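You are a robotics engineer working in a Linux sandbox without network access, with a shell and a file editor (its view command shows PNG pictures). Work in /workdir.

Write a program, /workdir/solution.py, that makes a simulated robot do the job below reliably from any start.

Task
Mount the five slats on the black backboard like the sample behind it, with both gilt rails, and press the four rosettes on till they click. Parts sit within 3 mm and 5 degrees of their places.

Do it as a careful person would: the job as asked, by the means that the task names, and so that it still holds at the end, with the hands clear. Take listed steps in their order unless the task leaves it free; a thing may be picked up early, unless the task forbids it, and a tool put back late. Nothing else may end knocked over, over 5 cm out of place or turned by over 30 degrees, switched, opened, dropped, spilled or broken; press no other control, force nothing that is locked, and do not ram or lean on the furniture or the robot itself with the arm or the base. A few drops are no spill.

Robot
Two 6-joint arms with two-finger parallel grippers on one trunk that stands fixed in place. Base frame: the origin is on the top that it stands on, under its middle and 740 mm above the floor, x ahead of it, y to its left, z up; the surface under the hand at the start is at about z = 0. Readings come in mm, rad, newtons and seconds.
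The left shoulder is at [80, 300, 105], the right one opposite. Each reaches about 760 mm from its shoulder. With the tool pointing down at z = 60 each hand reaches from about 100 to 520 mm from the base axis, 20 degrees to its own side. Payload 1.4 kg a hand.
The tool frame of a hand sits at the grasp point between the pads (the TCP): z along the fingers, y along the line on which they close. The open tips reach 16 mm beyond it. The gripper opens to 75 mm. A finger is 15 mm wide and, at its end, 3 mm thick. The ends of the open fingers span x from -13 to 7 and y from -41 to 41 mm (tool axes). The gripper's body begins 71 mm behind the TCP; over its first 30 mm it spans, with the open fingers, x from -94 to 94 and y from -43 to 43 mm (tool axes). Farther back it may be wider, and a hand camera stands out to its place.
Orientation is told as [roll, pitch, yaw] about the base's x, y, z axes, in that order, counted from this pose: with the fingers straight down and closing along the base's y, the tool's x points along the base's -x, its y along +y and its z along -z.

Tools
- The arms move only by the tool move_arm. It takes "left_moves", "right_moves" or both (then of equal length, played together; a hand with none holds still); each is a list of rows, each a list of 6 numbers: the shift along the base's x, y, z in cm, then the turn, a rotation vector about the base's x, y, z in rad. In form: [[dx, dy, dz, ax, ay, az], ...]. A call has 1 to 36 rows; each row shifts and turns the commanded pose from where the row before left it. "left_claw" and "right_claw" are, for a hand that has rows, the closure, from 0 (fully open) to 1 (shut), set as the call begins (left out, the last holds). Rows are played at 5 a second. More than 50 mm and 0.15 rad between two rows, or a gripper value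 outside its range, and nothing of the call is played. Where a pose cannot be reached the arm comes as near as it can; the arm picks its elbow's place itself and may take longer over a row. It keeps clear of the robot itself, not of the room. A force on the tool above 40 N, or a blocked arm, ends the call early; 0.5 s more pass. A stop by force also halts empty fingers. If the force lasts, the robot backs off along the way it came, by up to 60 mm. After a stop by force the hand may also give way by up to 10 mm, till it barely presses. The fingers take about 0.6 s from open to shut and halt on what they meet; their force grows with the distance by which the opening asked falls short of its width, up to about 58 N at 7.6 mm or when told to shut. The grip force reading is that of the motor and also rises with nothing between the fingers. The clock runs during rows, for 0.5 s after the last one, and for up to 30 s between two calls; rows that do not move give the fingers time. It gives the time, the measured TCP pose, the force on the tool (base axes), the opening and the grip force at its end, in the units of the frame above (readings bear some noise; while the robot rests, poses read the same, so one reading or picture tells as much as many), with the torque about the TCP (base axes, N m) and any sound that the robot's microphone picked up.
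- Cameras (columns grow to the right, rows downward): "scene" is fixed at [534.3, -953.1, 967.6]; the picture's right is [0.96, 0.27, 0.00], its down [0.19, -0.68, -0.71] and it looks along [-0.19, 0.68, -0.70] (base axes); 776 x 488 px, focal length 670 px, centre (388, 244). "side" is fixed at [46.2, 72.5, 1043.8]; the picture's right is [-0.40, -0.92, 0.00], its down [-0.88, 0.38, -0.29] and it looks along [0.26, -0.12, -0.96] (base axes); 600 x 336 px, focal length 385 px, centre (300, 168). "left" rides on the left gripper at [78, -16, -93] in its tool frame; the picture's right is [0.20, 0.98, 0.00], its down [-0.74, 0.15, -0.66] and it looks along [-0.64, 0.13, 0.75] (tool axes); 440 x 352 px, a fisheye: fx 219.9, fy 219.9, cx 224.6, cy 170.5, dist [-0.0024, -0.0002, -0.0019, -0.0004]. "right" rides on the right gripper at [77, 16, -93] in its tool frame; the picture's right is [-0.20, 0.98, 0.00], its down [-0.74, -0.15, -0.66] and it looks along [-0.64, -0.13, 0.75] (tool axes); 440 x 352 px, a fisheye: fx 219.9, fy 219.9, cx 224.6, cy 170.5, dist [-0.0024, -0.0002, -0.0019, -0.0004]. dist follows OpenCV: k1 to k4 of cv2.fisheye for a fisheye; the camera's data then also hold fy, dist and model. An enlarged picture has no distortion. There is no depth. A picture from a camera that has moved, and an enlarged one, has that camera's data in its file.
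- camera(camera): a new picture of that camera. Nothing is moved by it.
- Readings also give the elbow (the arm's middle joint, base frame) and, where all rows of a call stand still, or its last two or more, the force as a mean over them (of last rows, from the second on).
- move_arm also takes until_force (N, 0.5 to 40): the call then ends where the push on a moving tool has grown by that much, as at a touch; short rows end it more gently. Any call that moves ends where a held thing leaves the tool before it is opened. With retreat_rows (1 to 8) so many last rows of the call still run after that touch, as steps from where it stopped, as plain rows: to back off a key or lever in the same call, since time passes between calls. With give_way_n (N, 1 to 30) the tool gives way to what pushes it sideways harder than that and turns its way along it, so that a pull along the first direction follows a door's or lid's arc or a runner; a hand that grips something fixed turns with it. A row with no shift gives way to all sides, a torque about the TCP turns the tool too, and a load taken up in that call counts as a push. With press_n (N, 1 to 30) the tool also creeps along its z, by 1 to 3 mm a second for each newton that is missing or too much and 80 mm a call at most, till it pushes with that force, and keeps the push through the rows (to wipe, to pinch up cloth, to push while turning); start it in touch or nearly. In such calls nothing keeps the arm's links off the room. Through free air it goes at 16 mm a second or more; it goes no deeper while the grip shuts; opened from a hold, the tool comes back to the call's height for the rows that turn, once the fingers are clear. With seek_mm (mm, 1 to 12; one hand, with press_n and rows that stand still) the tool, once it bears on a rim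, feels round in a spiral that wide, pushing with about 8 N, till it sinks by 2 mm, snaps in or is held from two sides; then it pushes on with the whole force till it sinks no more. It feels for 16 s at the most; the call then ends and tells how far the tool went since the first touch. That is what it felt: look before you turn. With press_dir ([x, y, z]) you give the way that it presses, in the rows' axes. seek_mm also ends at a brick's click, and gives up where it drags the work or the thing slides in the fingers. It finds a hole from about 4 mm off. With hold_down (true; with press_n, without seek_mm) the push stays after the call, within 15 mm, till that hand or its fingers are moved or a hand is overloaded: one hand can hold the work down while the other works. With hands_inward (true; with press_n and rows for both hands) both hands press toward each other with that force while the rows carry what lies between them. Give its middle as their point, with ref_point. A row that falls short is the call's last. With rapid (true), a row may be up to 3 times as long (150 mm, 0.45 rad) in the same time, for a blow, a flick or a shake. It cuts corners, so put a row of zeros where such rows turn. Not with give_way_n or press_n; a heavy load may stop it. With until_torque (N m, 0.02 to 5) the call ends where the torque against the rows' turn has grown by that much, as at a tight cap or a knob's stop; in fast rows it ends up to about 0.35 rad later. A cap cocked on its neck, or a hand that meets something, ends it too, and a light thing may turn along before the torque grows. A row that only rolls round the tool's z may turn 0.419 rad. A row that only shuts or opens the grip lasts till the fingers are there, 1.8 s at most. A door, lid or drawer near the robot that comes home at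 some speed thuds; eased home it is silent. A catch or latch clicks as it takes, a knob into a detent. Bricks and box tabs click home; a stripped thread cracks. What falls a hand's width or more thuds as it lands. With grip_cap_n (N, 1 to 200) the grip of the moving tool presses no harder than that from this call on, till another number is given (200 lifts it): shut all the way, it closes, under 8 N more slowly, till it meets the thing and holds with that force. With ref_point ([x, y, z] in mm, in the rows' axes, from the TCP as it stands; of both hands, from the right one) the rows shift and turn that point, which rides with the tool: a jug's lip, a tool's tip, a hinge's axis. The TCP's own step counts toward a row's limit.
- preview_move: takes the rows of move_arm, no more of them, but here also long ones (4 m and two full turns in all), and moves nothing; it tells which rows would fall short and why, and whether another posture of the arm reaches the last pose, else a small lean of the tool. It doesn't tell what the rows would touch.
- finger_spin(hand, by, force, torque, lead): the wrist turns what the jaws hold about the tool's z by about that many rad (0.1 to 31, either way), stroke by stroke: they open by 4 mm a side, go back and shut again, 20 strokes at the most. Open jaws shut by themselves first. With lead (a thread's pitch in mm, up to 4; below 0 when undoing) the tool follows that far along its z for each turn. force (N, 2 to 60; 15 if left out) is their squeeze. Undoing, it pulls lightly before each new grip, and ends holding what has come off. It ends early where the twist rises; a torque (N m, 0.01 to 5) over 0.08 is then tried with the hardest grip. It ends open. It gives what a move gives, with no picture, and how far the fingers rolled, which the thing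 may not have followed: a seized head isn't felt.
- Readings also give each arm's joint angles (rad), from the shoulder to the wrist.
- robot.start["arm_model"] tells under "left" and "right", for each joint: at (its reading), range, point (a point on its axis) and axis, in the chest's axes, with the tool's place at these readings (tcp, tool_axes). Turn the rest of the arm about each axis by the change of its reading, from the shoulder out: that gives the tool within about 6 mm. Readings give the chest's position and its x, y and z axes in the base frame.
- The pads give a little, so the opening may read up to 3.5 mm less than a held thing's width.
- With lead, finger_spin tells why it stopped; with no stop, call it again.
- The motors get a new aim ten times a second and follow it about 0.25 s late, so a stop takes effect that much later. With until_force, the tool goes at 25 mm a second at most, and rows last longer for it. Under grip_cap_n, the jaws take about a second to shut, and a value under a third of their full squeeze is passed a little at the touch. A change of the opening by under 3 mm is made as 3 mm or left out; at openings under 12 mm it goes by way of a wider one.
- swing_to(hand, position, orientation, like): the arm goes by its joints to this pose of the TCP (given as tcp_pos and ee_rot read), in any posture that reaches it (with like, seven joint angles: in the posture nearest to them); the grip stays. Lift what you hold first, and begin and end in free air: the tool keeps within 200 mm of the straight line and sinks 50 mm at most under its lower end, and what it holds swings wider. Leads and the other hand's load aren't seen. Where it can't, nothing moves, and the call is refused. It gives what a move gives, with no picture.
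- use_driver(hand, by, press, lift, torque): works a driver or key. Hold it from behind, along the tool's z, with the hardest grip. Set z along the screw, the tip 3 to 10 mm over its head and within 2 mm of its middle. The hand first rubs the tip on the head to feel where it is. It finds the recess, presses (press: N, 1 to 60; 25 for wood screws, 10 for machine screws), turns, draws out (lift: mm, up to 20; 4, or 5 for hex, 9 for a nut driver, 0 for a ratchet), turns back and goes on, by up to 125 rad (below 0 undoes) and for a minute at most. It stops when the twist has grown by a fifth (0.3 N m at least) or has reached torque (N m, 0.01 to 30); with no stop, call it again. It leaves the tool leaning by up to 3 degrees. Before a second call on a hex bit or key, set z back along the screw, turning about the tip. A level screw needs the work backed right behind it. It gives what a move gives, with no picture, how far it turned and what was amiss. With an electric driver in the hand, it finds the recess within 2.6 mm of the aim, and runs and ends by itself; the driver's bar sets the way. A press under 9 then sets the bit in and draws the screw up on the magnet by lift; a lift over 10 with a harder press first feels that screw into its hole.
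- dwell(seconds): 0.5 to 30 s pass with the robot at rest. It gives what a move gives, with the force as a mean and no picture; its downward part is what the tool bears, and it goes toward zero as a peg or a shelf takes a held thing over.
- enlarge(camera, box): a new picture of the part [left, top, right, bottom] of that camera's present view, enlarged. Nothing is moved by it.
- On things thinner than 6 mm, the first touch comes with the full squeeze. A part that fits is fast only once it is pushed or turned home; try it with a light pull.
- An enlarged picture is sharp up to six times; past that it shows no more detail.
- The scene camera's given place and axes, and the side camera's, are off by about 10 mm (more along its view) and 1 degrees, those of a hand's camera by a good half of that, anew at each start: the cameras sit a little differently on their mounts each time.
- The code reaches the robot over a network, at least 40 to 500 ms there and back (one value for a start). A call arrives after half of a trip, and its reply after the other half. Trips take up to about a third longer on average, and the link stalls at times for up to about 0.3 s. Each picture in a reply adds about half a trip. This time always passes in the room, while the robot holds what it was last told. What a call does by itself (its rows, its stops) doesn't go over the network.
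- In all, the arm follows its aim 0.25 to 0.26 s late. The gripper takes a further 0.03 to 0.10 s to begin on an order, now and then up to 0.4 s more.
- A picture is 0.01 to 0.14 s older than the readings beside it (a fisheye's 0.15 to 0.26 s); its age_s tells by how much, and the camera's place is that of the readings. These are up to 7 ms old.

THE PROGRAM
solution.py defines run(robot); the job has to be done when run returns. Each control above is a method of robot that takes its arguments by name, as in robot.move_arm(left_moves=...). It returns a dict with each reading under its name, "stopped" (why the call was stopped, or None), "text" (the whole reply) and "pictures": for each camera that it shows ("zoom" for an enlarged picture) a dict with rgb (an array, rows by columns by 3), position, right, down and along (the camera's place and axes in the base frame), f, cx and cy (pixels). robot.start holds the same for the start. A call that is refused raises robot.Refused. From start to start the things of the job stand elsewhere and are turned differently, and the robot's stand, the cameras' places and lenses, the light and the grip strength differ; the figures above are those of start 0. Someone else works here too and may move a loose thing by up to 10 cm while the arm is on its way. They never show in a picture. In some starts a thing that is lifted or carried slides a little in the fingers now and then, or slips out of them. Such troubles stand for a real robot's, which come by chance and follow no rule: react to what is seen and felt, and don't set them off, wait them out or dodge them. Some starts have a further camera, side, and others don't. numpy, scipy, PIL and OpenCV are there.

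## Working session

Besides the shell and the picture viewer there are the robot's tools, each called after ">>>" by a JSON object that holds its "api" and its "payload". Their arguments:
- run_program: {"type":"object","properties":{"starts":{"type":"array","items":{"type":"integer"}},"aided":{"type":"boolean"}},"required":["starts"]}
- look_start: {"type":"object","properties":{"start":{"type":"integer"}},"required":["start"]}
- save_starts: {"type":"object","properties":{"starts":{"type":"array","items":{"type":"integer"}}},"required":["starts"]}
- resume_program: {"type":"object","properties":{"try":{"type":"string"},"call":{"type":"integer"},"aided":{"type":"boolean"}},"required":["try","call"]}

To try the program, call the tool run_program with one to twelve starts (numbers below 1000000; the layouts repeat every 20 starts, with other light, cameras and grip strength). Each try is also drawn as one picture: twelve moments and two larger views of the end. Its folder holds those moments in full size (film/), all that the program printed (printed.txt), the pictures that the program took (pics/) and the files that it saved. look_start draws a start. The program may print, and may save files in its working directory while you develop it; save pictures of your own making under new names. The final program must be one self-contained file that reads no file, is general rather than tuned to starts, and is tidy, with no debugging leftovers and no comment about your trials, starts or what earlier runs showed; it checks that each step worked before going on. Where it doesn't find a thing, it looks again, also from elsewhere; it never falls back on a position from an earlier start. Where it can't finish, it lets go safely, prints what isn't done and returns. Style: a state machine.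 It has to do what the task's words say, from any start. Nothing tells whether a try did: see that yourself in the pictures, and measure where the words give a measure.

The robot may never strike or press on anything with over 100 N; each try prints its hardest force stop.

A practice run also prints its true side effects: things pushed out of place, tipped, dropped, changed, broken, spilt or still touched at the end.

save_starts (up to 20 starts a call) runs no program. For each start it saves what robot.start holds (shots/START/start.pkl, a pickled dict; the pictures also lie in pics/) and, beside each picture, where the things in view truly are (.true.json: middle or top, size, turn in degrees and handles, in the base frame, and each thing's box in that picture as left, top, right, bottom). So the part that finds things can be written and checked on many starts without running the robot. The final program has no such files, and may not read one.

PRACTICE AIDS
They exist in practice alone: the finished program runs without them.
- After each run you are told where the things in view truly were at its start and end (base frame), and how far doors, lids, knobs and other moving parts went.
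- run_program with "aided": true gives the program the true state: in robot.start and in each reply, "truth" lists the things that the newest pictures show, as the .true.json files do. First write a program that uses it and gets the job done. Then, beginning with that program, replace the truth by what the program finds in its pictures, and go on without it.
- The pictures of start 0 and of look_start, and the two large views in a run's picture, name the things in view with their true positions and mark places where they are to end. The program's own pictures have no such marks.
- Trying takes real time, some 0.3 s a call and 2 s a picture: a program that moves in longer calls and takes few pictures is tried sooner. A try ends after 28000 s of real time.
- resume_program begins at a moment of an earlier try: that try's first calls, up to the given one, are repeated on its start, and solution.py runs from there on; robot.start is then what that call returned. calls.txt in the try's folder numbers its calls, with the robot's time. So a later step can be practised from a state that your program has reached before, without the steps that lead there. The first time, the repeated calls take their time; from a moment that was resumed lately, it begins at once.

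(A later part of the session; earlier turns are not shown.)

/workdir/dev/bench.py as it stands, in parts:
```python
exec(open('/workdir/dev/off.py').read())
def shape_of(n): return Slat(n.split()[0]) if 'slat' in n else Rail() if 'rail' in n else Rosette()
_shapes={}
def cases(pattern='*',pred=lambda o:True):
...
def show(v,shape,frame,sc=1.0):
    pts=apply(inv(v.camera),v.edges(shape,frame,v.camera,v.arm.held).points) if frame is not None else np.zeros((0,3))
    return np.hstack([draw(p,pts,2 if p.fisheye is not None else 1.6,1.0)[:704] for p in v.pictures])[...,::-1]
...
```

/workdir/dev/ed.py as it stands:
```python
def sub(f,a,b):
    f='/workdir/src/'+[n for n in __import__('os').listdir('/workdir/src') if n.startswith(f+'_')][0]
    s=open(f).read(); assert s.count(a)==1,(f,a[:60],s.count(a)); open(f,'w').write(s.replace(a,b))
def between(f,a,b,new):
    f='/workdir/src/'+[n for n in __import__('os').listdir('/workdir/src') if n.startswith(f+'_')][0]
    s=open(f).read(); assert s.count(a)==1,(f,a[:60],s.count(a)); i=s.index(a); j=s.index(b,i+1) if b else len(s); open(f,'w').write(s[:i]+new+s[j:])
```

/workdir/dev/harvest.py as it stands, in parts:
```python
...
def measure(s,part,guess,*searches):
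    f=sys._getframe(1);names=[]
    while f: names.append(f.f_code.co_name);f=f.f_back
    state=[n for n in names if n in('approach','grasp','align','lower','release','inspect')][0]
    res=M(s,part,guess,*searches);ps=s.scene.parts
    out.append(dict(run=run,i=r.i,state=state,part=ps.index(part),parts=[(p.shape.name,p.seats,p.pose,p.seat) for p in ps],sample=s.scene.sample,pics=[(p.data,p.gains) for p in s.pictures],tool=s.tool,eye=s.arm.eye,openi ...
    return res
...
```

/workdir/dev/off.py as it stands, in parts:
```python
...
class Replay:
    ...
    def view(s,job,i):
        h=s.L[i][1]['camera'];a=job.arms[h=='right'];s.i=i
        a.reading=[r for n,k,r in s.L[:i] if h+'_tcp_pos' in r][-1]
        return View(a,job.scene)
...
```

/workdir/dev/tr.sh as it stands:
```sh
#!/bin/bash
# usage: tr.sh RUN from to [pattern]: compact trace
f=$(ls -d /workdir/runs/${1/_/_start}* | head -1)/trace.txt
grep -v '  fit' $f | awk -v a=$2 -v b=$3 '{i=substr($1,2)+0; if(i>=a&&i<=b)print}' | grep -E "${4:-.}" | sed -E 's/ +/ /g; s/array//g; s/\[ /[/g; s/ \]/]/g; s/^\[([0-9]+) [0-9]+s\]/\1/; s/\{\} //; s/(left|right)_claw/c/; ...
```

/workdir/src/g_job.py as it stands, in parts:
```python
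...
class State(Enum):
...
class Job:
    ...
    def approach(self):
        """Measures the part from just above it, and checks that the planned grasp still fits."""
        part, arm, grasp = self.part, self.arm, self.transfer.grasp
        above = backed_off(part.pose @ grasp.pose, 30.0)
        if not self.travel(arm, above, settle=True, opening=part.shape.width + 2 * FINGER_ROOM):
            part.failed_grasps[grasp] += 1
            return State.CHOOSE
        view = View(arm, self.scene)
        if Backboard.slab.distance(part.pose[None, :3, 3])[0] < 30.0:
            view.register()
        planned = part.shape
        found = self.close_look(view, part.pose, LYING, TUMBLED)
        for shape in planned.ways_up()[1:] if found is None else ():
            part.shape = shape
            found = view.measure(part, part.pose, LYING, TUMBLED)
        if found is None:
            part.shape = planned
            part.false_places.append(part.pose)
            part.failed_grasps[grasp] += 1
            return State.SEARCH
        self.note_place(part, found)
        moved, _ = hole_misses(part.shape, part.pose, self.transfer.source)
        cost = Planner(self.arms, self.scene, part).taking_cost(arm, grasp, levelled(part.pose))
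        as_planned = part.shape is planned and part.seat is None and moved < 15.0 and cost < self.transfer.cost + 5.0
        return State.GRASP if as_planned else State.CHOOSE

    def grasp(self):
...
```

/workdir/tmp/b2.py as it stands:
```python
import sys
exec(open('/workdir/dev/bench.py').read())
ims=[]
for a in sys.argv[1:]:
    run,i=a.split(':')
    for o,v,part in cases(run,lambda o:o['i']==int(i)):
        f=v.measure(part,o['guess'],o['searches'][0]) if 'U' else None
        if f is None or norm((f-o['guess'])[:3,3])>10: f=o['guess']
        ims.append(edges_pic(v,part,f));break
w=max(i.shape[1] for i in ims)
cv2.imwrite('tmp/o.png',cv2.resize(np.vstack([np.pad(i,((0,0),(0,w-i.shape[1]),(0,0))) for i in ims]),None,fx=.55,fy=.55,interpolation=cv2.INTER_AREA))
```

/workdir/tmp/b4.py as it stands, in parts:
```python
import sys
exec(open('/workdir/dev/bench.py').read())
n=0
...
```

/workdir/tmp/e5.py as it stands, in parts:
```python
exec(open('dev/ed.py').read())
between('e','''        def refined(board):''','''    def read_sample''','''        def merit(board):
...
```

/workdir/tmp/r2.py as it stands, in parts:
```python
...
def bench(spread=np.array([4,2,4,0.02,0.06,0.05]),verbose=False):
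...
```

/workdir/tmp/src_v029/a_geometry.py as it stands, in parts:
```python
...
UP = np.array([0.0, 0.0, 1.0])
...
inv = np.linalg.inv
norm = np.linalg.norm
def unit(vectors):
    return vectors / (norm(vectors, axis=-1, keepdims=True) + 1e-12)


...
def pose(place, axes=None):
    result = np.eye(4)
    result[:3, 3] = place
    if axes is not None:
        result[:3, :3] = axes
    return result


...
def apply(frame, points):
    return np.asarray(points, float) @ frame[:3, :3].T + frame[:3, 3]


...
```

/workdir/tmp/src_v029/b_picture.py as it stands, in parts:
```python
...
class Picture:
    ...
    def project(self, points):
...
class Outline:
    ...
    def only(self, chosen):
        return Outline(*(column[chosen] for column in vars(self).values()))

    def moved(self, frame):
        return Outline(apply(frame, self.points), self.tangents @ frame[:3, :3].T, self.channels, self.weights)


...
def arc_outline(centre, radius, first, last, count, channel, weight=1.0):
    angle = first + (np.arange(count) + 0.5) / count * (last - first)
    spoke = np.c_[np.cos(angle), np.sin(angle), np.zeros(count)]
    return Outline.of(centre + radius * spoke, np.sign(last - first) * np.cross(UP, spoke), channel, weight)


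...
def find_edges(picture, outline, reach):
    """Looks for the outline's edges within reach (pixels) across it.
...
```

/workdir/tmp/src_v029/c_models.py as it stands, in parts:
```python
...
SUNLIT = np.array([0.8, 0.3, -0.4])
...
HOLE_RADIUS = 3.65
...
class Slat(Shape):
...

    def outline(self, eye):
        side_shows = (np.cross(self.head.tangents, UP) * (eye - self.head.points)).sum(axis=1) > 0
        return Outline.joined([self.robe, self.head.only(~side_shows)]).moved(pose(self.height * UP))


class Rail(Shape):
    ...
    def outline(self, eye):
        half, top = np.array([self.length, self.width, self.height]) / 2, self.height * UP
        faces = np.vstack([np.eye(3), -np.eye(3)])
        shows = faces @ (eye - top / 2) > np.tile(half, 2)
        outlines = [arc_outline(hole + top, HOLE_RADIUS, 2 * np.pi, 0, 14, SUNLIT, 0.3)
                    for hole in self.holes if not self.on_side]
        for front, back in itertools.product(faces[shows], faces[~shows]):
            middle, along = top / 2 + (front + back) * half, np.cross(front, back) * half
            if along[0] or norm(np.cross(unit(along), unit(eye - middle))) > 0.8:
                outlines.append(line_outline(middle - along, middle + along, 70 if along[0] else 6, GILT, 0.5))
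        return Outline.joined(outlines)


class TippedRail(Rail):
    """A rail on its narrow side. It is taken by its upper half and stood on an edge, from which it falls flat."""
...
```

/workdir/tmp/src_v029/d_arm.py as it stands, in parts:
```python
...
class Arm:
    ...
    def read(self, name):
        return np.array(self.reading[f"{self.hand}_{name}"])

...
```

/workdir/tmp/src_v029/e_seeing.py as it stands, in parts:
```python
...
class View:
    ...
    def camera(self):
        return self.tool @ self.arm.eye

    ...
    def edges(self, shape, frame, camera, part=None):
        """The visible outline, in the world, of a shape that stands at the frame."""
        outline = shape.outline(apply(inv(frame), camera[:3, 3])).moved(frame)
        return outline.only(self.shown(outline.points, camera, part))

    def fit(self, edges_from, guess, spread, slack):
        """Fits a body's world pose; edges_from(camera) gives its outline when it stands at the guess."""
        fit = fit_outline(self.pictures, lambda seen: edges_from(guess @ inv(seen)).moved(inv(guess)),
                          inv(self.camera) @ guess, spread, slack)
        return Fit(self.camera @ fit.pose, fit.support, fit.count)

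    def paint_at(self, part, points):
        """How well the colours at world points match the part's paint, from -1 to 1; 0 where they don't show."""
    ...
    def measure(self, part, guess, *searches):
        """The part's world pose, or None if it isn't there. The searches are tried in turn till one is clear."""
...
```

```bash
cd /workdir; export OMP_NUM_THREADS=1 OPENBLAS_NUM_THREADS=1; W=150 dev/tr.sh 029_1147 268 470 'measure|misses'; echo; W=330 dev/tr.sh 029_1189 301 365 'measure|misses|mv r (5|36) \{.(pre|unt)|PRESS|note|plan'; python dev/harvest.py 029_1147
```

```text
270 measure gilt rail ON SIDE [195.1 171.8 -1.0 0.0 -0.5 99.4] d [-0.0 -1.1 -0.0 -0.0 -0.0 -0.4] sup [99, 94]
277 measure gilt rail ON SIDE [28.1 267.9 36.7 51.9 0.0 179.7] d [0.0 0.2 0.0 0. -0.0 0.0] sup [97]
277 misses [-13.7 25.5 18.7 -13.7 25.5 16.9]
281 measure gilt rail ON SIDE [42.0 243.1 18.5 51.6 -0.5 179.7] d [0.0 -0.0 0.0 0.0 -0.0 0.0] sup [97]
281 misses [0.4 1.5 -0.7 0.4 0.7 0.6]
287 measure gilt rail [42.5 256.7 3.7 -46.3 -0.3 179.1] d [-2.5 -13.0 3.7 -46.3 -0.3 -0.8] sup [61, 58, 65, 58, 93, 81]
294 measure gilt rail [56.9 255.4 -0.5 0.0 0.1 -0.8] d [-3.5 4.4 -0.5 0.0 0.1 -0.8] sup [84, 84]
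298 measure gilt rail [57.4 254.7 -0.1 0.0 0.0 -0.9] d [0.5 -0.6 0.3 -0.0 -0.0 -0.1] sup [72, 72]
305 measure gilt rail None d None sup [52, 52, 51, 51]
310 measure gilt rail [52.1 254.8 29.2 -0.1 0.2 -1.] d [-3.6 0.2 0.1 -0.0 0.0 -0.0] sup [65, 65, 67, 64]
310 misses [-6.8 -0.3 19.0 -6.8 -0.4 18.3]
314 measure gilt rail [58.4 255.3 10.5 0.2 0.0 -0.8] d [-0.7 -0.0 0.1 -0.0 0.0 0.] sup [68, 69]
314 misses [-0.3 0.5 -0.0 -0.3 1.7 -0.0]
320 measure gilt rail [57.4 255.0 0.5 -0.0 0.0 -1.0] d [0. 0.3 0.7 -0.0 0.0 -0.1] sup [77, 78, 78]
325 measure gilt rail [58.5 255.5 -2.3 -0.1 0.4 -1.0] d [1.1 0.4 -2.9 -0.0 0.4 0.0] sup [78, 80]
329 measure gilt rail [58.5 255.5 -0.8 -0.1 0.2 -0.9] d [-0.0 0.0 1.5 -0.0 -0.2 0.0] sup [82]
333 measure gilt rail [58.5 255.5 -0.4 -0.1 0.1 -0.9] d [-0.0 -0.0 0.4 -0.0 -0.1 0.0] sup [81]
337 measure gilt rail [58.4 254.2 -0.2 -0.1 0.0 -1.1] d [-0.0 -1.2 0.2 -0.0 -0.0 -0.2] sup [81]
344 measure gilt rail None d None sup [51, 57]
349 measure gilt rail [54.6 253.7 30.8 -0.1 0.0 -1.4] d [-0.0 0.1 0.1 -0.0 0.0 -0.1] sup [70, 70]
349 misses [-6.2 -0.4 20.7 -6.2 -0.7 20.2]
353 measure gilt rail [60.0 254.5 9.9 -0.1 0.0 -1.3] d [-0.0 -0. 0.1 -0.0 0.0 0.0] sup [71, 71]
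353 misses [-0.3 0.6 -1.0 -0.3 -0.5 -1.2]
359 measure gilt rail [54.1 254.3 -0.5 -0.2 0.3 -1.0] d [-4.3 0.0 -0.3 -0.0 0.3 0.0] sup [81]
364 measure gilt rail [65.0 253.9 -0.8 -0.2 0.2 -1.3] d [10.9 -0.2 -0.3 0.0 -0.1 -0.3] sup [80]
368 measure gilt rail [64.8 254.2 -0.4 -0.2 0.1 -1.2] d [-0.1 0.3 0.4 -0.0 -0.1 0.1] sup [86]
375 measure gilt rail [50.0 -0.0 65.2 3.6 2.9 -89.6] d [-0.4 1.9 -4.0 3.8 3.2 0.4] sup [67, 76]
375 misses [1.9 -0.4 15.7 2.8 -0.0 1.5]
379 measure gilt rail [47.7 -1.6 56.8 0.1 0.0 -89.9] d [1.2 0.1 -0.0 -0. -0.0 0.0] sup [60, 59]
379 misses [0.4 -1.7 -0.9 0.4 -1.7 0.2]
383 measure gilt rail [47.3 -0.3 58.2 -0.2 0.1 -89.8] d [0.3 -0.0 -0.0 -0. -0. -0.0] sup [66, 66]
383 misses [0.3 -0.8 0.8 0.3 -0.8 1.7]
387 measure gilt rail [47.2 4.9 40.5 1.6 5.7 -90.3] d [-3.6 -1.2 -2.7 -0.0 5.4 -0.7] sup [41, 62]
387 misses [0.8 3.8 24.6 -1.9 5.3 -4.4]
393 measure gilt rail [47.3 -2.1 76.2 -0.1 -0.9 -90.4] d [0.9 -0.1 -0.0 -0. -0.0 -0.0] sup [70, 70]
393 misses [1.5 -1.7 16. -1.2 -1.7 21.9]
397 measure gilt rail [46.2 -0.4 56.1 -0.0 0.3 -89.5] d [0.3 0.0 0. -0. 0. 0.0] sup [64, 57]
397 misses [-1.5 -0.1 -0.7 -0.5 -0.1 -1.4]
401 measure gilt rail None d None sup [53, 48]
407 measure gilt rail [60.7 253.8 32.6 0.1 0.1 -1.2] d [-0.0 -0.3 0.1 0. 0.0 -0.1] sup [78, 78]
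407 misses [-5.9 -1.0 23.2 -5.9 -0.8 22.7]
411 measure gilt rail [66.4 255.6 10.5 -0.1 0. -1.3] d [-0.0 -0.0 0.1 0. 0.0 0.] sup [78, 78]
411 misses [-0.2 1.9 -0.5 -0.2 1.7 -0.1]
417 measure gilt rail [63.8 254.3 0.8 -0.3 0.2 -1.2] d [-1.0 0.0 1.2 -0.0 0.0 0.0] sup [80]
422 measure gilt rail [45.2 256.1 0.1 -0.2 0.1 -1.2] d [-18.5 1.4 -0.7 0.0 -0.0 -0.0] sup [81, 90]
427 measure gilt rail [45.4 256.3 0.0 -0.2 0.0 -1.2] d [0.2 0.2 -0.0 0.0 -0.0 -0.0] sup [89]
431 measure gilt rail [46.7 255.6 -0.0 -0.2 0. -1.4] d [1.2 -0.6 -0.1 0.0 -0.0 -0.1] sup [82]
438 measure gilt rail [48.9 -0.5 71.4 0.1 -0.3 -90.0] d [0.7 0.2 0.0 -0.0 0.0 -0.1] sup [82]
438 misses [2.1 -0.8 13.3 0.9 -0.8 15.9]
442 measure gilt rail [46.9 0.5 55.3 -0.2 0.0 -89.8] d [-0.0 0.2 0.0 -0.0 0.0 0.1] sup [79, 80]
442 misses [-0.6 0.1 -2.1 -0.9 0.1 -1.5]
446 measure gilt rail [48.0 0.4 57.0 0.4 0.2 -89.5] d [-0.0 -0.0 0.0 -0.0 0.0 -0.0] sup [81]
446 misses [-0.1 0.1 0.2 1.1 0.1 -0.3]
450 measure gilt rail [46.6 1.5 57.4 -0. 0.1 -89.8] d [-0. -0.0 0.0 -0.0 0.0 -0.0] sup [80]
450 misses [-0.1 1.0 0.5 -0.3 1.0 0.6]
454 measure gilt rail [46.1 -0.2 37.6 0.6 -2.1 -90.4] d [-0.1 -1.6 7.0 0.1 -2.2 -0.5] sup [69, 82]
454 misses [0.4 -0.8 0.4 -2.5 -0.5 13.4]
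460 measure gilt rail [47.9 0.0 73.9 0.1 -0.1 -89.8] d [0.0 0.3 0.0 -0. 0.0 0.1] sup [84]
460 misses [0.5 -0.7 16.1 0.9 -0.7 18.0]
464 measure gilt rail [46.7 -0.0 56.3 -0.0 -0.0 -89.9] d [0.0 0.3 0.0 0. 0.0 0.1] sup [82]
464 misses [-0.6 -1.2 -1.7 -0.9 -1.1 0.2]
468 measure gilt rail [47.4 0.3 57.1 0.0 0.3 -89.7] d [0. 0.0 -0. 0. 0. 0.] sup [83]
468 misses [-0.4 -1.2 0.6 -0.4 -1.2 0.2]

301 measure rosette [111.1 -235.7 -0.1 0.0 -0.0 14.5] d [0.9 -0.9 -0.1 0.0 -0.0 -0.4] sup [90, 77, 82]
301 note rosette loose
301 plan rosette ('right', 'pick', ([111.1, -236.7, 19.1]), ([90. , 0.0, -0.]), 'to', ([-47.5, -148. , 44. , 0. , 0. , -105.]), ([-30., -0., 0.]), True, 0.1)
306 measure rosette [108.5 -235.8 -2.0 0. -0.0 14.0] d [-2.5 0.5 -1.9 -0.0 -0.0 -0.9] sup [85, 85, 85]
306 note rosette loose
309 measure rosette [108.7 -234.8 -1.2 0.0 -0. 14.4] d [0.3 0.8 0.8 0. 0.0 -0.5] sup [89, 88, 86]
315 measure rosette [-47.0 -147.8 70.7 -1.6 -3.5 -109.1] d [0.4 0.2 -0.7 -1.8 -3.1 -4.2] sup [81, 81, 82]
315 misses [1.4 -0.3 15.0]
318 measure rosette [-49.8 -147.8 54.3 -1.1 -1.5 -109.2] d [0.1 -0.1 0.1 -1.0 -1.7 -4.1] sup [84, 65, 85]
318 misses [-1.8 0.2 -1.6]
321 measure rosette [-48.6 -148.7 55.9 -0.9 -1.3 -110.2] d [0.1 -0.0 -0.0 -0.8 -1.2 -4.9] sup [81, 57, 83]
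321 misses [-0.8 -0.9 -0.1]
324 measure rosette [-46.0 -146.5 57.1 -0.3 0.2 -110.6] d [-0.1 -0.1 0.2 -0.4 -0.4 -5.3] sup [85, 42, 86]
324 misses [1.9 0.6 1.3]
327 measure rosette [-48.3 -147.5 55.4 0.9 2.9 -107.9] d [-0.1 -0.1 0.2 0.4 2.6 -2.8] sup [89, 43, 85]
327 misses [-0.1 -0.4 -0.2]
328 mv r 5 {'press_n': 12, 'press_dir': [0, 0, -1], 'seek_mm': 4} [250.8, -67.2, 59.9] w 22.4 F [-0.2, -2.2, 9.8] the right tool went since the first touch: [0.3, -0.1, -0.6]
330 measure rosette [-47.8 -146.8 42.6 -0. 5.5 -106.5] d [-0.0 -0.0 0.6 -0.0 1.2 -1.3] sup [91, 87, 87]
330 misses [0.5 -0.1 1.3]
330 PRESS rosette
331 mv r 5 {'press_n': 20, 'press_dir': [0, 0, -1], 'seek_mm': 4} [251.6, -67.5, 59.9] w 22.4 F [-0.8, -1.9, 10.6] the right tool went since the first touch: [0.4, -0.1, 0.0]
332 mv r 5 {'press_n': 30, 'press_dir': [0, 0, -1], 'seek_mm': 4} [252.6, -68.0, 59.8] w 22.4 F [-1.3, -1.2, 10.5] the right tool went since the first touch: [0.3, -0.1, 0.0]
333 mv r 36 {'until_force': 36} [249.1, -67.6, 61.7] w 22.4 F None stopped in row 28 (right hand): the force on the tool passed its limit at 41 N (the readings are from after the stop); the commanded pose is now the measured one  (the readings are from after the stop); the commanded pose is now the measured one
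337 measure rosette [-46.8 -147.4 44.9 0. 0.0 -104.2] d [-0.7 0.5 0.9 0. 0.0 0.7] sup [85, 89, 83]
337 note rosette loose
337 plan rosette ('right', 'pick', ([-47.6, -146.9, 64.2]), ([-30. , -0.0, 0.0]), 'to', ([-47.5, -148. , 44. , 0. , 0. , -105.]), ([-30., -0., 0.]), True, 0.1)
340 measure rosette [-47. -147.6 44.8 0. 0.0 -104.5] d [0.2 -0.1 -0.0 0. 0.0 0.5] sup [85, 85, 86]
340 note rosette loose
343 measure rosette [-48.3 -147.5 43.3 -0.0 0.0 -105.3] d [0.3 -1.3 -1.4 -0.0 -0.0 -0.3] sup [86, 84, 87]
348 measure rosette [-47.4 -148.1 68.2 -1.7 -2.6 -108.3] d [0.4 0.4 -1.0 -1.6 -2.8 -3.3] sup [86, 85, 88]
348 misses [1.6 -0.4 12.0]
351 measure rosette [-49.1 -147.7 57.2 0.3 1.1 -106.8] d [-0.0 -0.2 0.4 0.2 0.9 -1.3] sup [85, 74, 83]
351 misses [-0.1 -0.2 0.8]
352 mv r 5 {'press_n': 12, 'press_dir': [0, 0, -1], 'seek_mm': 4} [251.2, -67.5, 62.4] w 22.4 F [0.7, -0.1, 7.0] stopped in row 5 (right hand): it sank and bears again, or is held from two sides; the commanded pose is now the measured one the right tool went since the first touch: [0.1, -0.3, -0.8] | heard: snap |  | stopped in 
356 measure rosette [-47.0 -148.0 43.4 -0.0 -0.0 -106.2] d [-0.0 0.4 -0.5 -0.0 -0.0 -1.2] sup [85, 83, 85]
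356 note rosette SEATED
356 plan rosette ('right', 'pick', ([321.5, -228.8 , 16.2]), ([60., 44., -10.]), 'to', ([195., 0., 0., 0., 0., 45.]), ([105., 44., -10.]), False, 9.7)
360 measure rosette [325.8 -219.8 -1.5 0.0 0.0 16.7] d [-2.7 0.6 -1.5 0.0 0.0 16.7] sup [82, 86, 82]
360 note rosette loose
363 measure rosette [325.7 -219.6 -1.2 -0.0 0.1 10.3] d [-0.1 0.1 0.2 -0.0 0.0 10.3] sup [76, 81, 77]
029_1147 645 646 156
```

```bash
cd /workdir; export OMP_NUM_THREADS=1 OPENBLAS_NUM_THREADS=1; python tmp/b2.py 029_1147:294 029_1147:305 029_1147:368
```

```text
Traceback (most recent call last):
  File "/workdir/tmp/b2.py", line 6, in <module>
    for o,v,part in cases(run,lambda o:o['i']==int(i)):
                    ~~~~~^^^^^^^^^^^^^^^^^^^^^^^^^^^^^
  File "<string>", line 6, in cases
ModuleNotFoundError: No module named 'sol'
```

View /workdir/tmp/o.png

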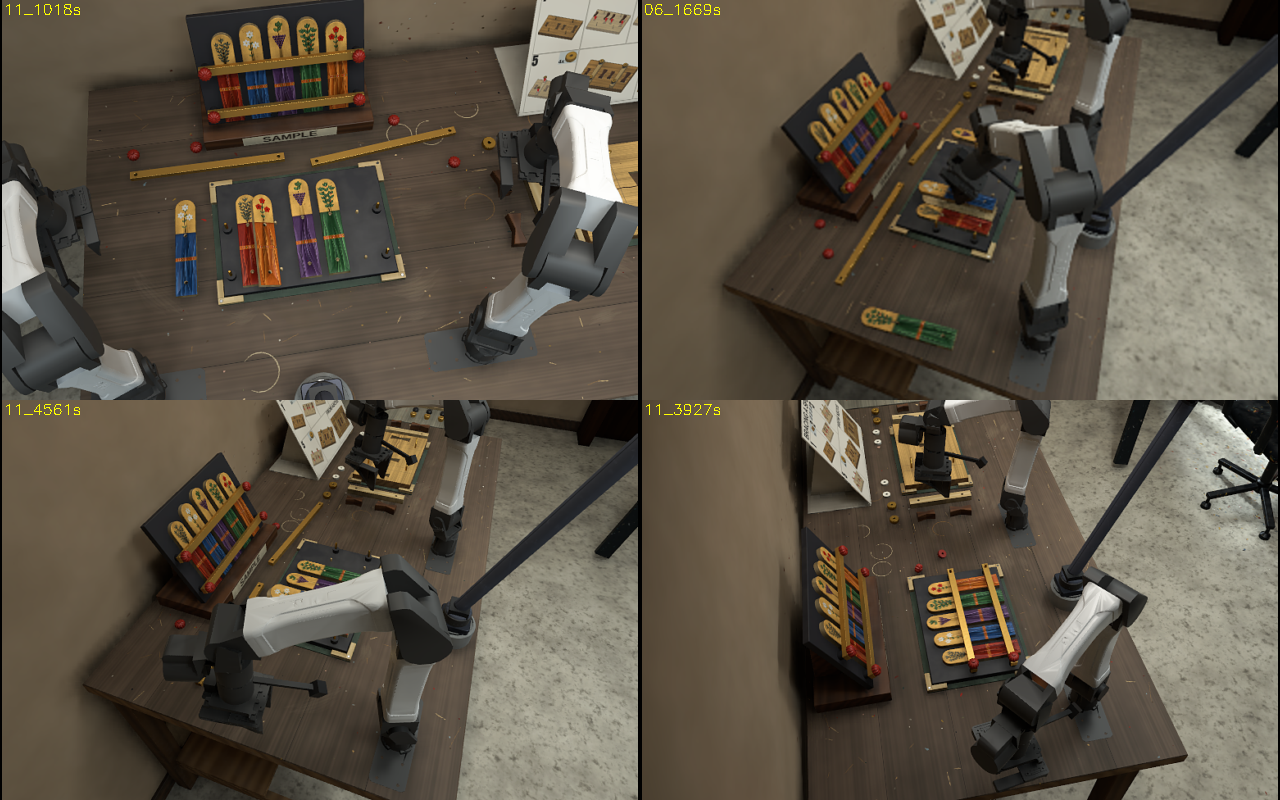

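```bash
cd /workdir; export OMP_NUM_THREADS=1 OPENBLAS_NUM_THREADS=1; sed -i "s/searches=searches,found/searches=[(q.doubt,q.reach) if hasattr(q,'doubt') else q for q in searches],found/; s/parts=\[(p.shape.name,p.seats/parts=[(p.shape.name+' side'*getattr(p.shape,'on_side',0),p.seats/" dev/harvest.py; sed -i "s/else Rail() if 'rail' in n else Rosette()/else TippedRail() if 'side' in n else Rail() if 'rail' in n else Rosette()/" dev/bench.py; python dev/harvest.py 029_1147 & python dev/harvest.py 027_839; wait; rm tmp/o.png; python tmp/b2.py 029_1147:294 029_1147:305 029_1147:368
```

```text
027_839 581 582 127
029_1147 645 646 156
```

View /workdir/tmp/o.png

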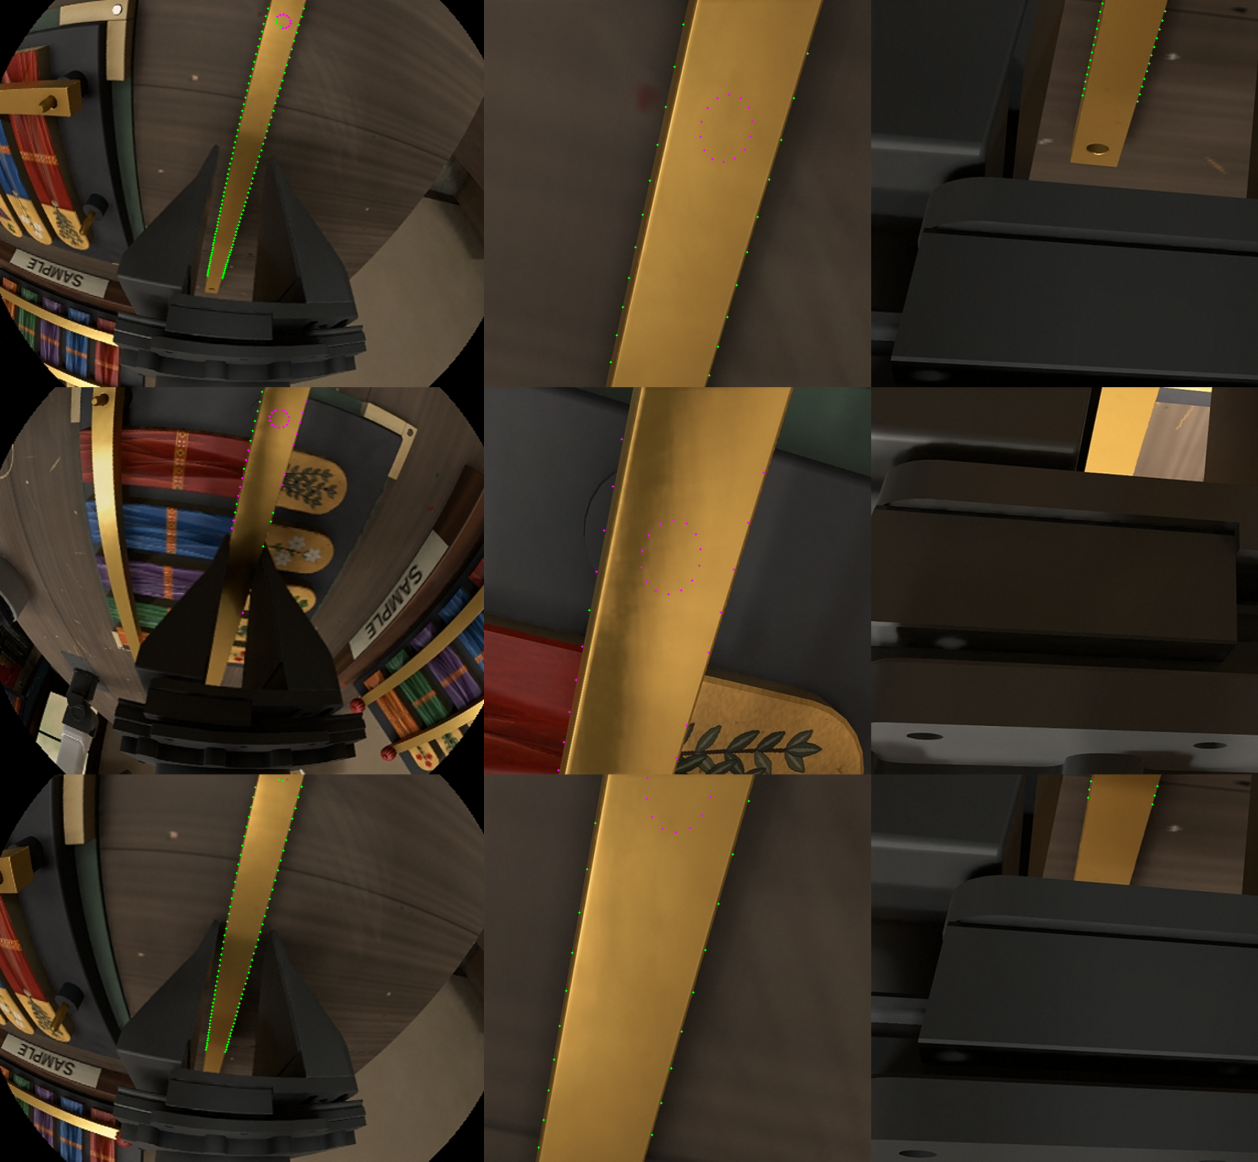

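```bash
cd /workdir; export OMP_NUM_THREADS=1 OPENBLAS_NUM_THREADS=1; (for r in 1000 1021 1042 1063 1084; do python dev/harvest.py 029_$r; done; python dev/harvest.py 027_856) >/dev/null & (for r in 1105 1126 1168 1189; do python dev/harvest.py 029_$r; done; python dev/harvest.py 027_820) > /dev/null; wait
cat > tmp/b5.py <<'E'
import sys
exec(open('/workdir/dev/bench.py').read())
by={}
for o,v,part in cases(sys.argv[1],lambda o:o['name']=='gilt rail' and o['found'] is not None):
    f=o['found'];oo=v.edges(part.shape,f,v.camera,part);oo=oo.only(oo.channels[:,3]==0).moved(inv(v.camera));oo=oo.only(norm(oo.points,axis=1)<200)
    hit=n=0
    for p in v.pictures:
        if not len(oo.points): break
        reach=float(np.clip(0.7*p.focal[0]/np.median(norm(oo.points,axis=1)),2,30))
        nn,e,found,inview=find_edges(p,oo,reach);n+=inview.sum();hit+=(found&(norm(e-p.project(oo.points),axis=1)<max(1,.4*reach))).sum()
    by.setdefault(o['state'],[]).append(hit/n if n>=14 else -1)
    if n>=14 and hit/n<.45: print(f"{o['run']}:{o['i']} {o['state'][:3]} {hit}/{n}",end='; ')
print()
for k,x in by.items(): x=np.array(x);print(k,len(x),(x<0).sum(),np.histogram(x[x>=0],np.arange(0,1.01,.1))[0])
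E
python tmp/b5.py '02[4579]*'
```

```text
024_402:211 low 11/28; 024_402:216 rel 10/28; 024_402:249 low 9/28; 024_530:203 rel 4/14; 025_614:212 ali 11/28; 025_625:224 low 12/28; 025_625:266 ins 6/14; 025_709:258 ins 6/14; 025_772:222 low 11/28; 025_772:274 ins 6/14; 025_793:200 low 12/28; 025_793:242 low 12/28; 027_839:201 rel 1/14; 027_839:206 app 1/28; 027_839:210 gra 0/28; 027_839:214 gra 3/14; 027_839:218 gra 0/28; 027_839:225 ali 3/28; 027_839:281 app 3/28; 027_839:285 gra 2/28; 027_839:341 app 0/28; 027_839:348 app 0/28; 027_839:355 app 0/28; 027_839:362 app 0/28; 027_839:366 gra 0/28; 027_839:370 gra 0/28; 027_839:374 gra 0/28; 027_839:407 rel 5/21; 027_839:462 rel 11/28; 027_856:303 app 6/21; 027_856:374 low 12/28; 029_1063:274 low 11/28; 029_1063:279 rel 11/28; 029_1147:294 app 4/28; 029_1147:298 gra 2/28; 029_1147:310 ali 0/28; 029_1147:314 ali 0/28; 029_1147:320 rel 0/28; 029_1147:325 app 0/28; 029_1147:329 gra 0/28; 029_1147:333 gra 0/28; 029_1147:337 gra 0/28; 029_1147:349 ali 0/28; 029_1147:353 ali 0/28; 029_1147:359 rel 0/28; 029_1147:364 app 3/28; 029_1147:375 ali 3/14; 029_1147:379 ali 1/17; 029_1147:383 ali 2/18; 029_1147:387 low 1/14; 029_1147:393 ali 4/16; 029_1147:397 ali 3/17; 029_1147:407 ali 0/17; 029_1147:411 ali 0/17; 029_1147:417 rel 5/14; 
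approach 75 1 [ 6  3  1  0  0  0  4  8 18 34]
grasp 86 3 [10  0  1  0  0  1  2  4 10 55]
align 195 4 [ 7  3  2  1  2 14 37 65 46 14]
lower 55 0 [ 1  0  0  4  8 16 24  1  1  0]
release 60 2 [ 3  0  2  4  6 20 14  8  0  1]
inspect 52 26 [0 0 0 0 3 1 1 9 5 7]
```

```bash
cd /workdir; export OMP_NUM_THREADS=1 OPENBLAS_NUM_THREADS=1; python - <<'E'
exec(open('dev/ed.py').read())
sub('c','''        outlines = [arc_outline(hole + top, HOLE_RADIUS, 2 * np.pi, 0, 14, SUNLIT, 0.3)
                    for hole in self.holes if not self.on_side]
''','''        outlines = [self.rim(hole) for hole in self.holes if not self.on_side]
''')
sub('c','''    def outline(self, eye):
        half, top''','''    def rim(self, hole):
        return arc_outline(hole + self.height * UP, HOLE_RADIUS, 2 * np.pi, 0, 14, SUNLIT, 0.3)

    def outline(self, eye):
        half, top''')
sub('g','''        return State.GRASP if as_planned else State.CHOOSE
''','''        if as_planned and isinstance(part.shape, Rail) and grasp.mounts:
            as_planned = self.confirm_rail(view)
        return State.GRASP if as_planned else State.CHOOSE

    def confirm_rail(self, view):
        """A rail's long edges tell neither how far along it lies nor which way up, so its nearer hole has to
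        show. If it doesn't, the rail reaches farther or, where it does end there, lies on its side."""
        part = self.part
        hole = min(part.shape.holes, key=lambda each: norm(apply(part.pose, each) - view.camera[:3, 3]))
        if view.fit(lambda _: part.shape.rim(hole).moved(part.pose), part.pose, [0.001] * 6, [0.7]).support > 0.35:
            return True
        beyond = hole + np.outer([20, 24, 28], unit(hole)) + part.shape.paint_height * UP
        if view.paint_at(part, apply(part.pose, beyond)).sum() < 0:
            part.shape = TippedRail()
        else:
            part.pose = part.pose @ pose(20 * unit(hole))
        return False
''')
E
cat > tmp/b6.py <<'E'
import sys
exec(open('/workdir/dev/bench.py').read())
_fo=fit_outline;sup=[]
def fit_outline(*a,**k):
    f=_fo(*a,**k);sup.append(int(100*f.support));return f
good=[]
for o,v,part in cases(sys.argv[1],lambda o:o['name']=='gilt rail' and o['state']=='approach'):
    f=v.measure(part,o['guess'],*o['searches'])
    if f is None: print(o['run'],o['i'],'None');continue
    part.pose=f;j=types.SimpleNamespace(part=part);ok=Job.confirm_rail(j,v);x=abs((inv(f)@v.tool)[0,3])
    if ok: good.append((sup[-1],int(x)))
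    else: print(o['run'],o['i'],'x=%.0f'%x,'moved %.0f'%norm((f-o['guess'])[:2,3]),sup[-1],'TIPPED' if part.shape.on_side else 'farther')
print(sorted(good)[:25])
E
python tmp/b6.py '02[456]*' > tmp/c0.txt & python tmp/b6.py '02[79]*'; wait; cat tmp/c0.txt
```

```text
027_839 175 None
027_839 206 x=74 moved 7 3 farther
027_839 281 x=82 moved 12 10 farther
027_839 328 None
027_839 341 x=106 moved 20 11 farther
027_839 348 None
027_839 355 None
027_839 362 None
027_856 207 None
027_856 303 x=106 moved 27 27 TIPPED
027_856 313 x=18 moved 0 0 farther
029_1147 257 None
029_1147 294 x=78 moved 6 13 farther
029_1147 325 x=90 moved 1 0 farther
029_1147 364 x=80 moved 11 10 farther
[(62, 83), (65, 77), (68, 78), (72, 79), (72, 96), (75, 74), (75, 111), (79, 77), (79, 85), (82, 70), (82, 104), (86, 75), (86, 83), (86, 85), (89, 77), (89, 77), (89, 81), (89, 82), (89, 82), (92, 88), (93, 77), (93, 77), (93, 81), (93, 81), (93, 82)]
026_820 181 x=64 moved 21 19 farther
026_820 186 x=76 moved 2 13 farther
026_839 264 None
026_839 277 x=88 moved 4 0 TIPPED
026_839 307 x=72 moved 4 0 farther
026_839 344 None
026_839 407 x=12 moved 1 0 farther
026_839 441 None
026_839 446 None
026_839 452 None
026_839 457 None
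026_839 468 None
026_839 515 None
026_839 553 x=73 moved 3 20 farther
026_839 558 None
026_856 199 x=70 moved 12 17 farther
026_856 242 None
026_856 264 x=100 moved 20 6 TIPPED
026_856 269 x=81 moved 1 17 TIPPED
026_856 281 x=88 moved 2 10 farther
026_856 325 x=91 moved 10 13 farther
026_856 329 x=91 moved 4 6 farther
026_856 366 x=62 moved 14 0 farther
026_856 455 None
026_856 493 None
026_856 498 None
026_856 505 None
026_856 512 None
026_856 519 None
026_856 557 None
026_856 564 None
026_856 601 x=81 moved 1 7 farther
[(57, 68), (62, 117), (64, 82), (68, 94), (72, 80), (72, 81), (75, 81), (79, 75), (79, 80), (79, 82), (79, 82), (79, 86), (79, 92), (82, 63), (82, 66), (82, 79), (82, 81), (82, 81), (82, 84), (83, 60), (85, 88), (86, 79), (86, 83), (86, 83), (89, 77)]
```

```bash
cd /workdir && ls && wc -l src/*.py && cat dev/build.sh && diff -r src tmp/src_v029 | head -80
```

```text
__pycache__
dev
pics
runs
shots
solution.py
src
start0
tmp
  133 src/a_geometry.py
  195 src/b_picture.py
  326 src/c_models.py
  253 src/d_arm.py
  321 src/e_seeing.py
  168 src/f_planning.py
  447 src/g_job.py
 1843 total
#!/bin/bash
# usage: build.sh [final | 'extra python']
cd /workdir
if [ "$1" = final ]; then cat src/[a-g]_*.py > solution.py; else cat src/[a-g]_*.py dev/hooks.py > solution.py; printf '%s\n' "$1" >> solution.py; fi
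python -m py_compile solution.py && wc -l solution.py
diff -r src/c_models.py tmp/src_v029/c_models.py
197,199d196
<     def rim(self, hole):
<         return arc_outline(hole + self.height * UP, HOLE_RADIUS, 2 * np.pi, 0, 14, SUNLIT, 0.3)
< 
204c201,202
<         outlines = [self.rim(hole) for hole in self.holes if not self.on_side]
---
>         outlines = [arc_outline(hole + top, HOLE_RADIUS, 2 * np.pi, 0, 14, SUNLIT, 0.3)
>                     for hole in self.holes if not self.on_side]
diff -r src/g_job.py tmp/src_v029/g_job.py
257,258d256
<         if as_planned and isinstance(part.shape, Rail) and grasp.mounts:
<             as_planned = self.confirm_rail(view)
260,273d257
< 
<     def confirm_rail(self, view):
<         """A rail's long edges tell neither how far along it lies nor which way up, so its nearer hole has to
<         show. If it doesn't, the rail reaches farther or, where it does end there, lies on its side."""
<         part = self.part
<         hole = min(part.shape.holes, key=lambda each: norm(apply(part.pose, each) - view.camera[:3, 3]))
<         if view.fit(lambda _: part.shape.rim(hole).moved(part.pose), part.pose, [0.001] * 6, [0.7]).support > 0.35:
<             return True
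<         beyond = hole + np.outer([20, 24, 28], unit(hole)) + part.shape.paint_height * UP
<         if view.paint_at(part, apply(part.pose, beyond)).sum() < 0:
<             part.shape = TippedRail()
<         else:
<             part.pose = part.pose @ pose(20 * unit(hole))
<         return False
```

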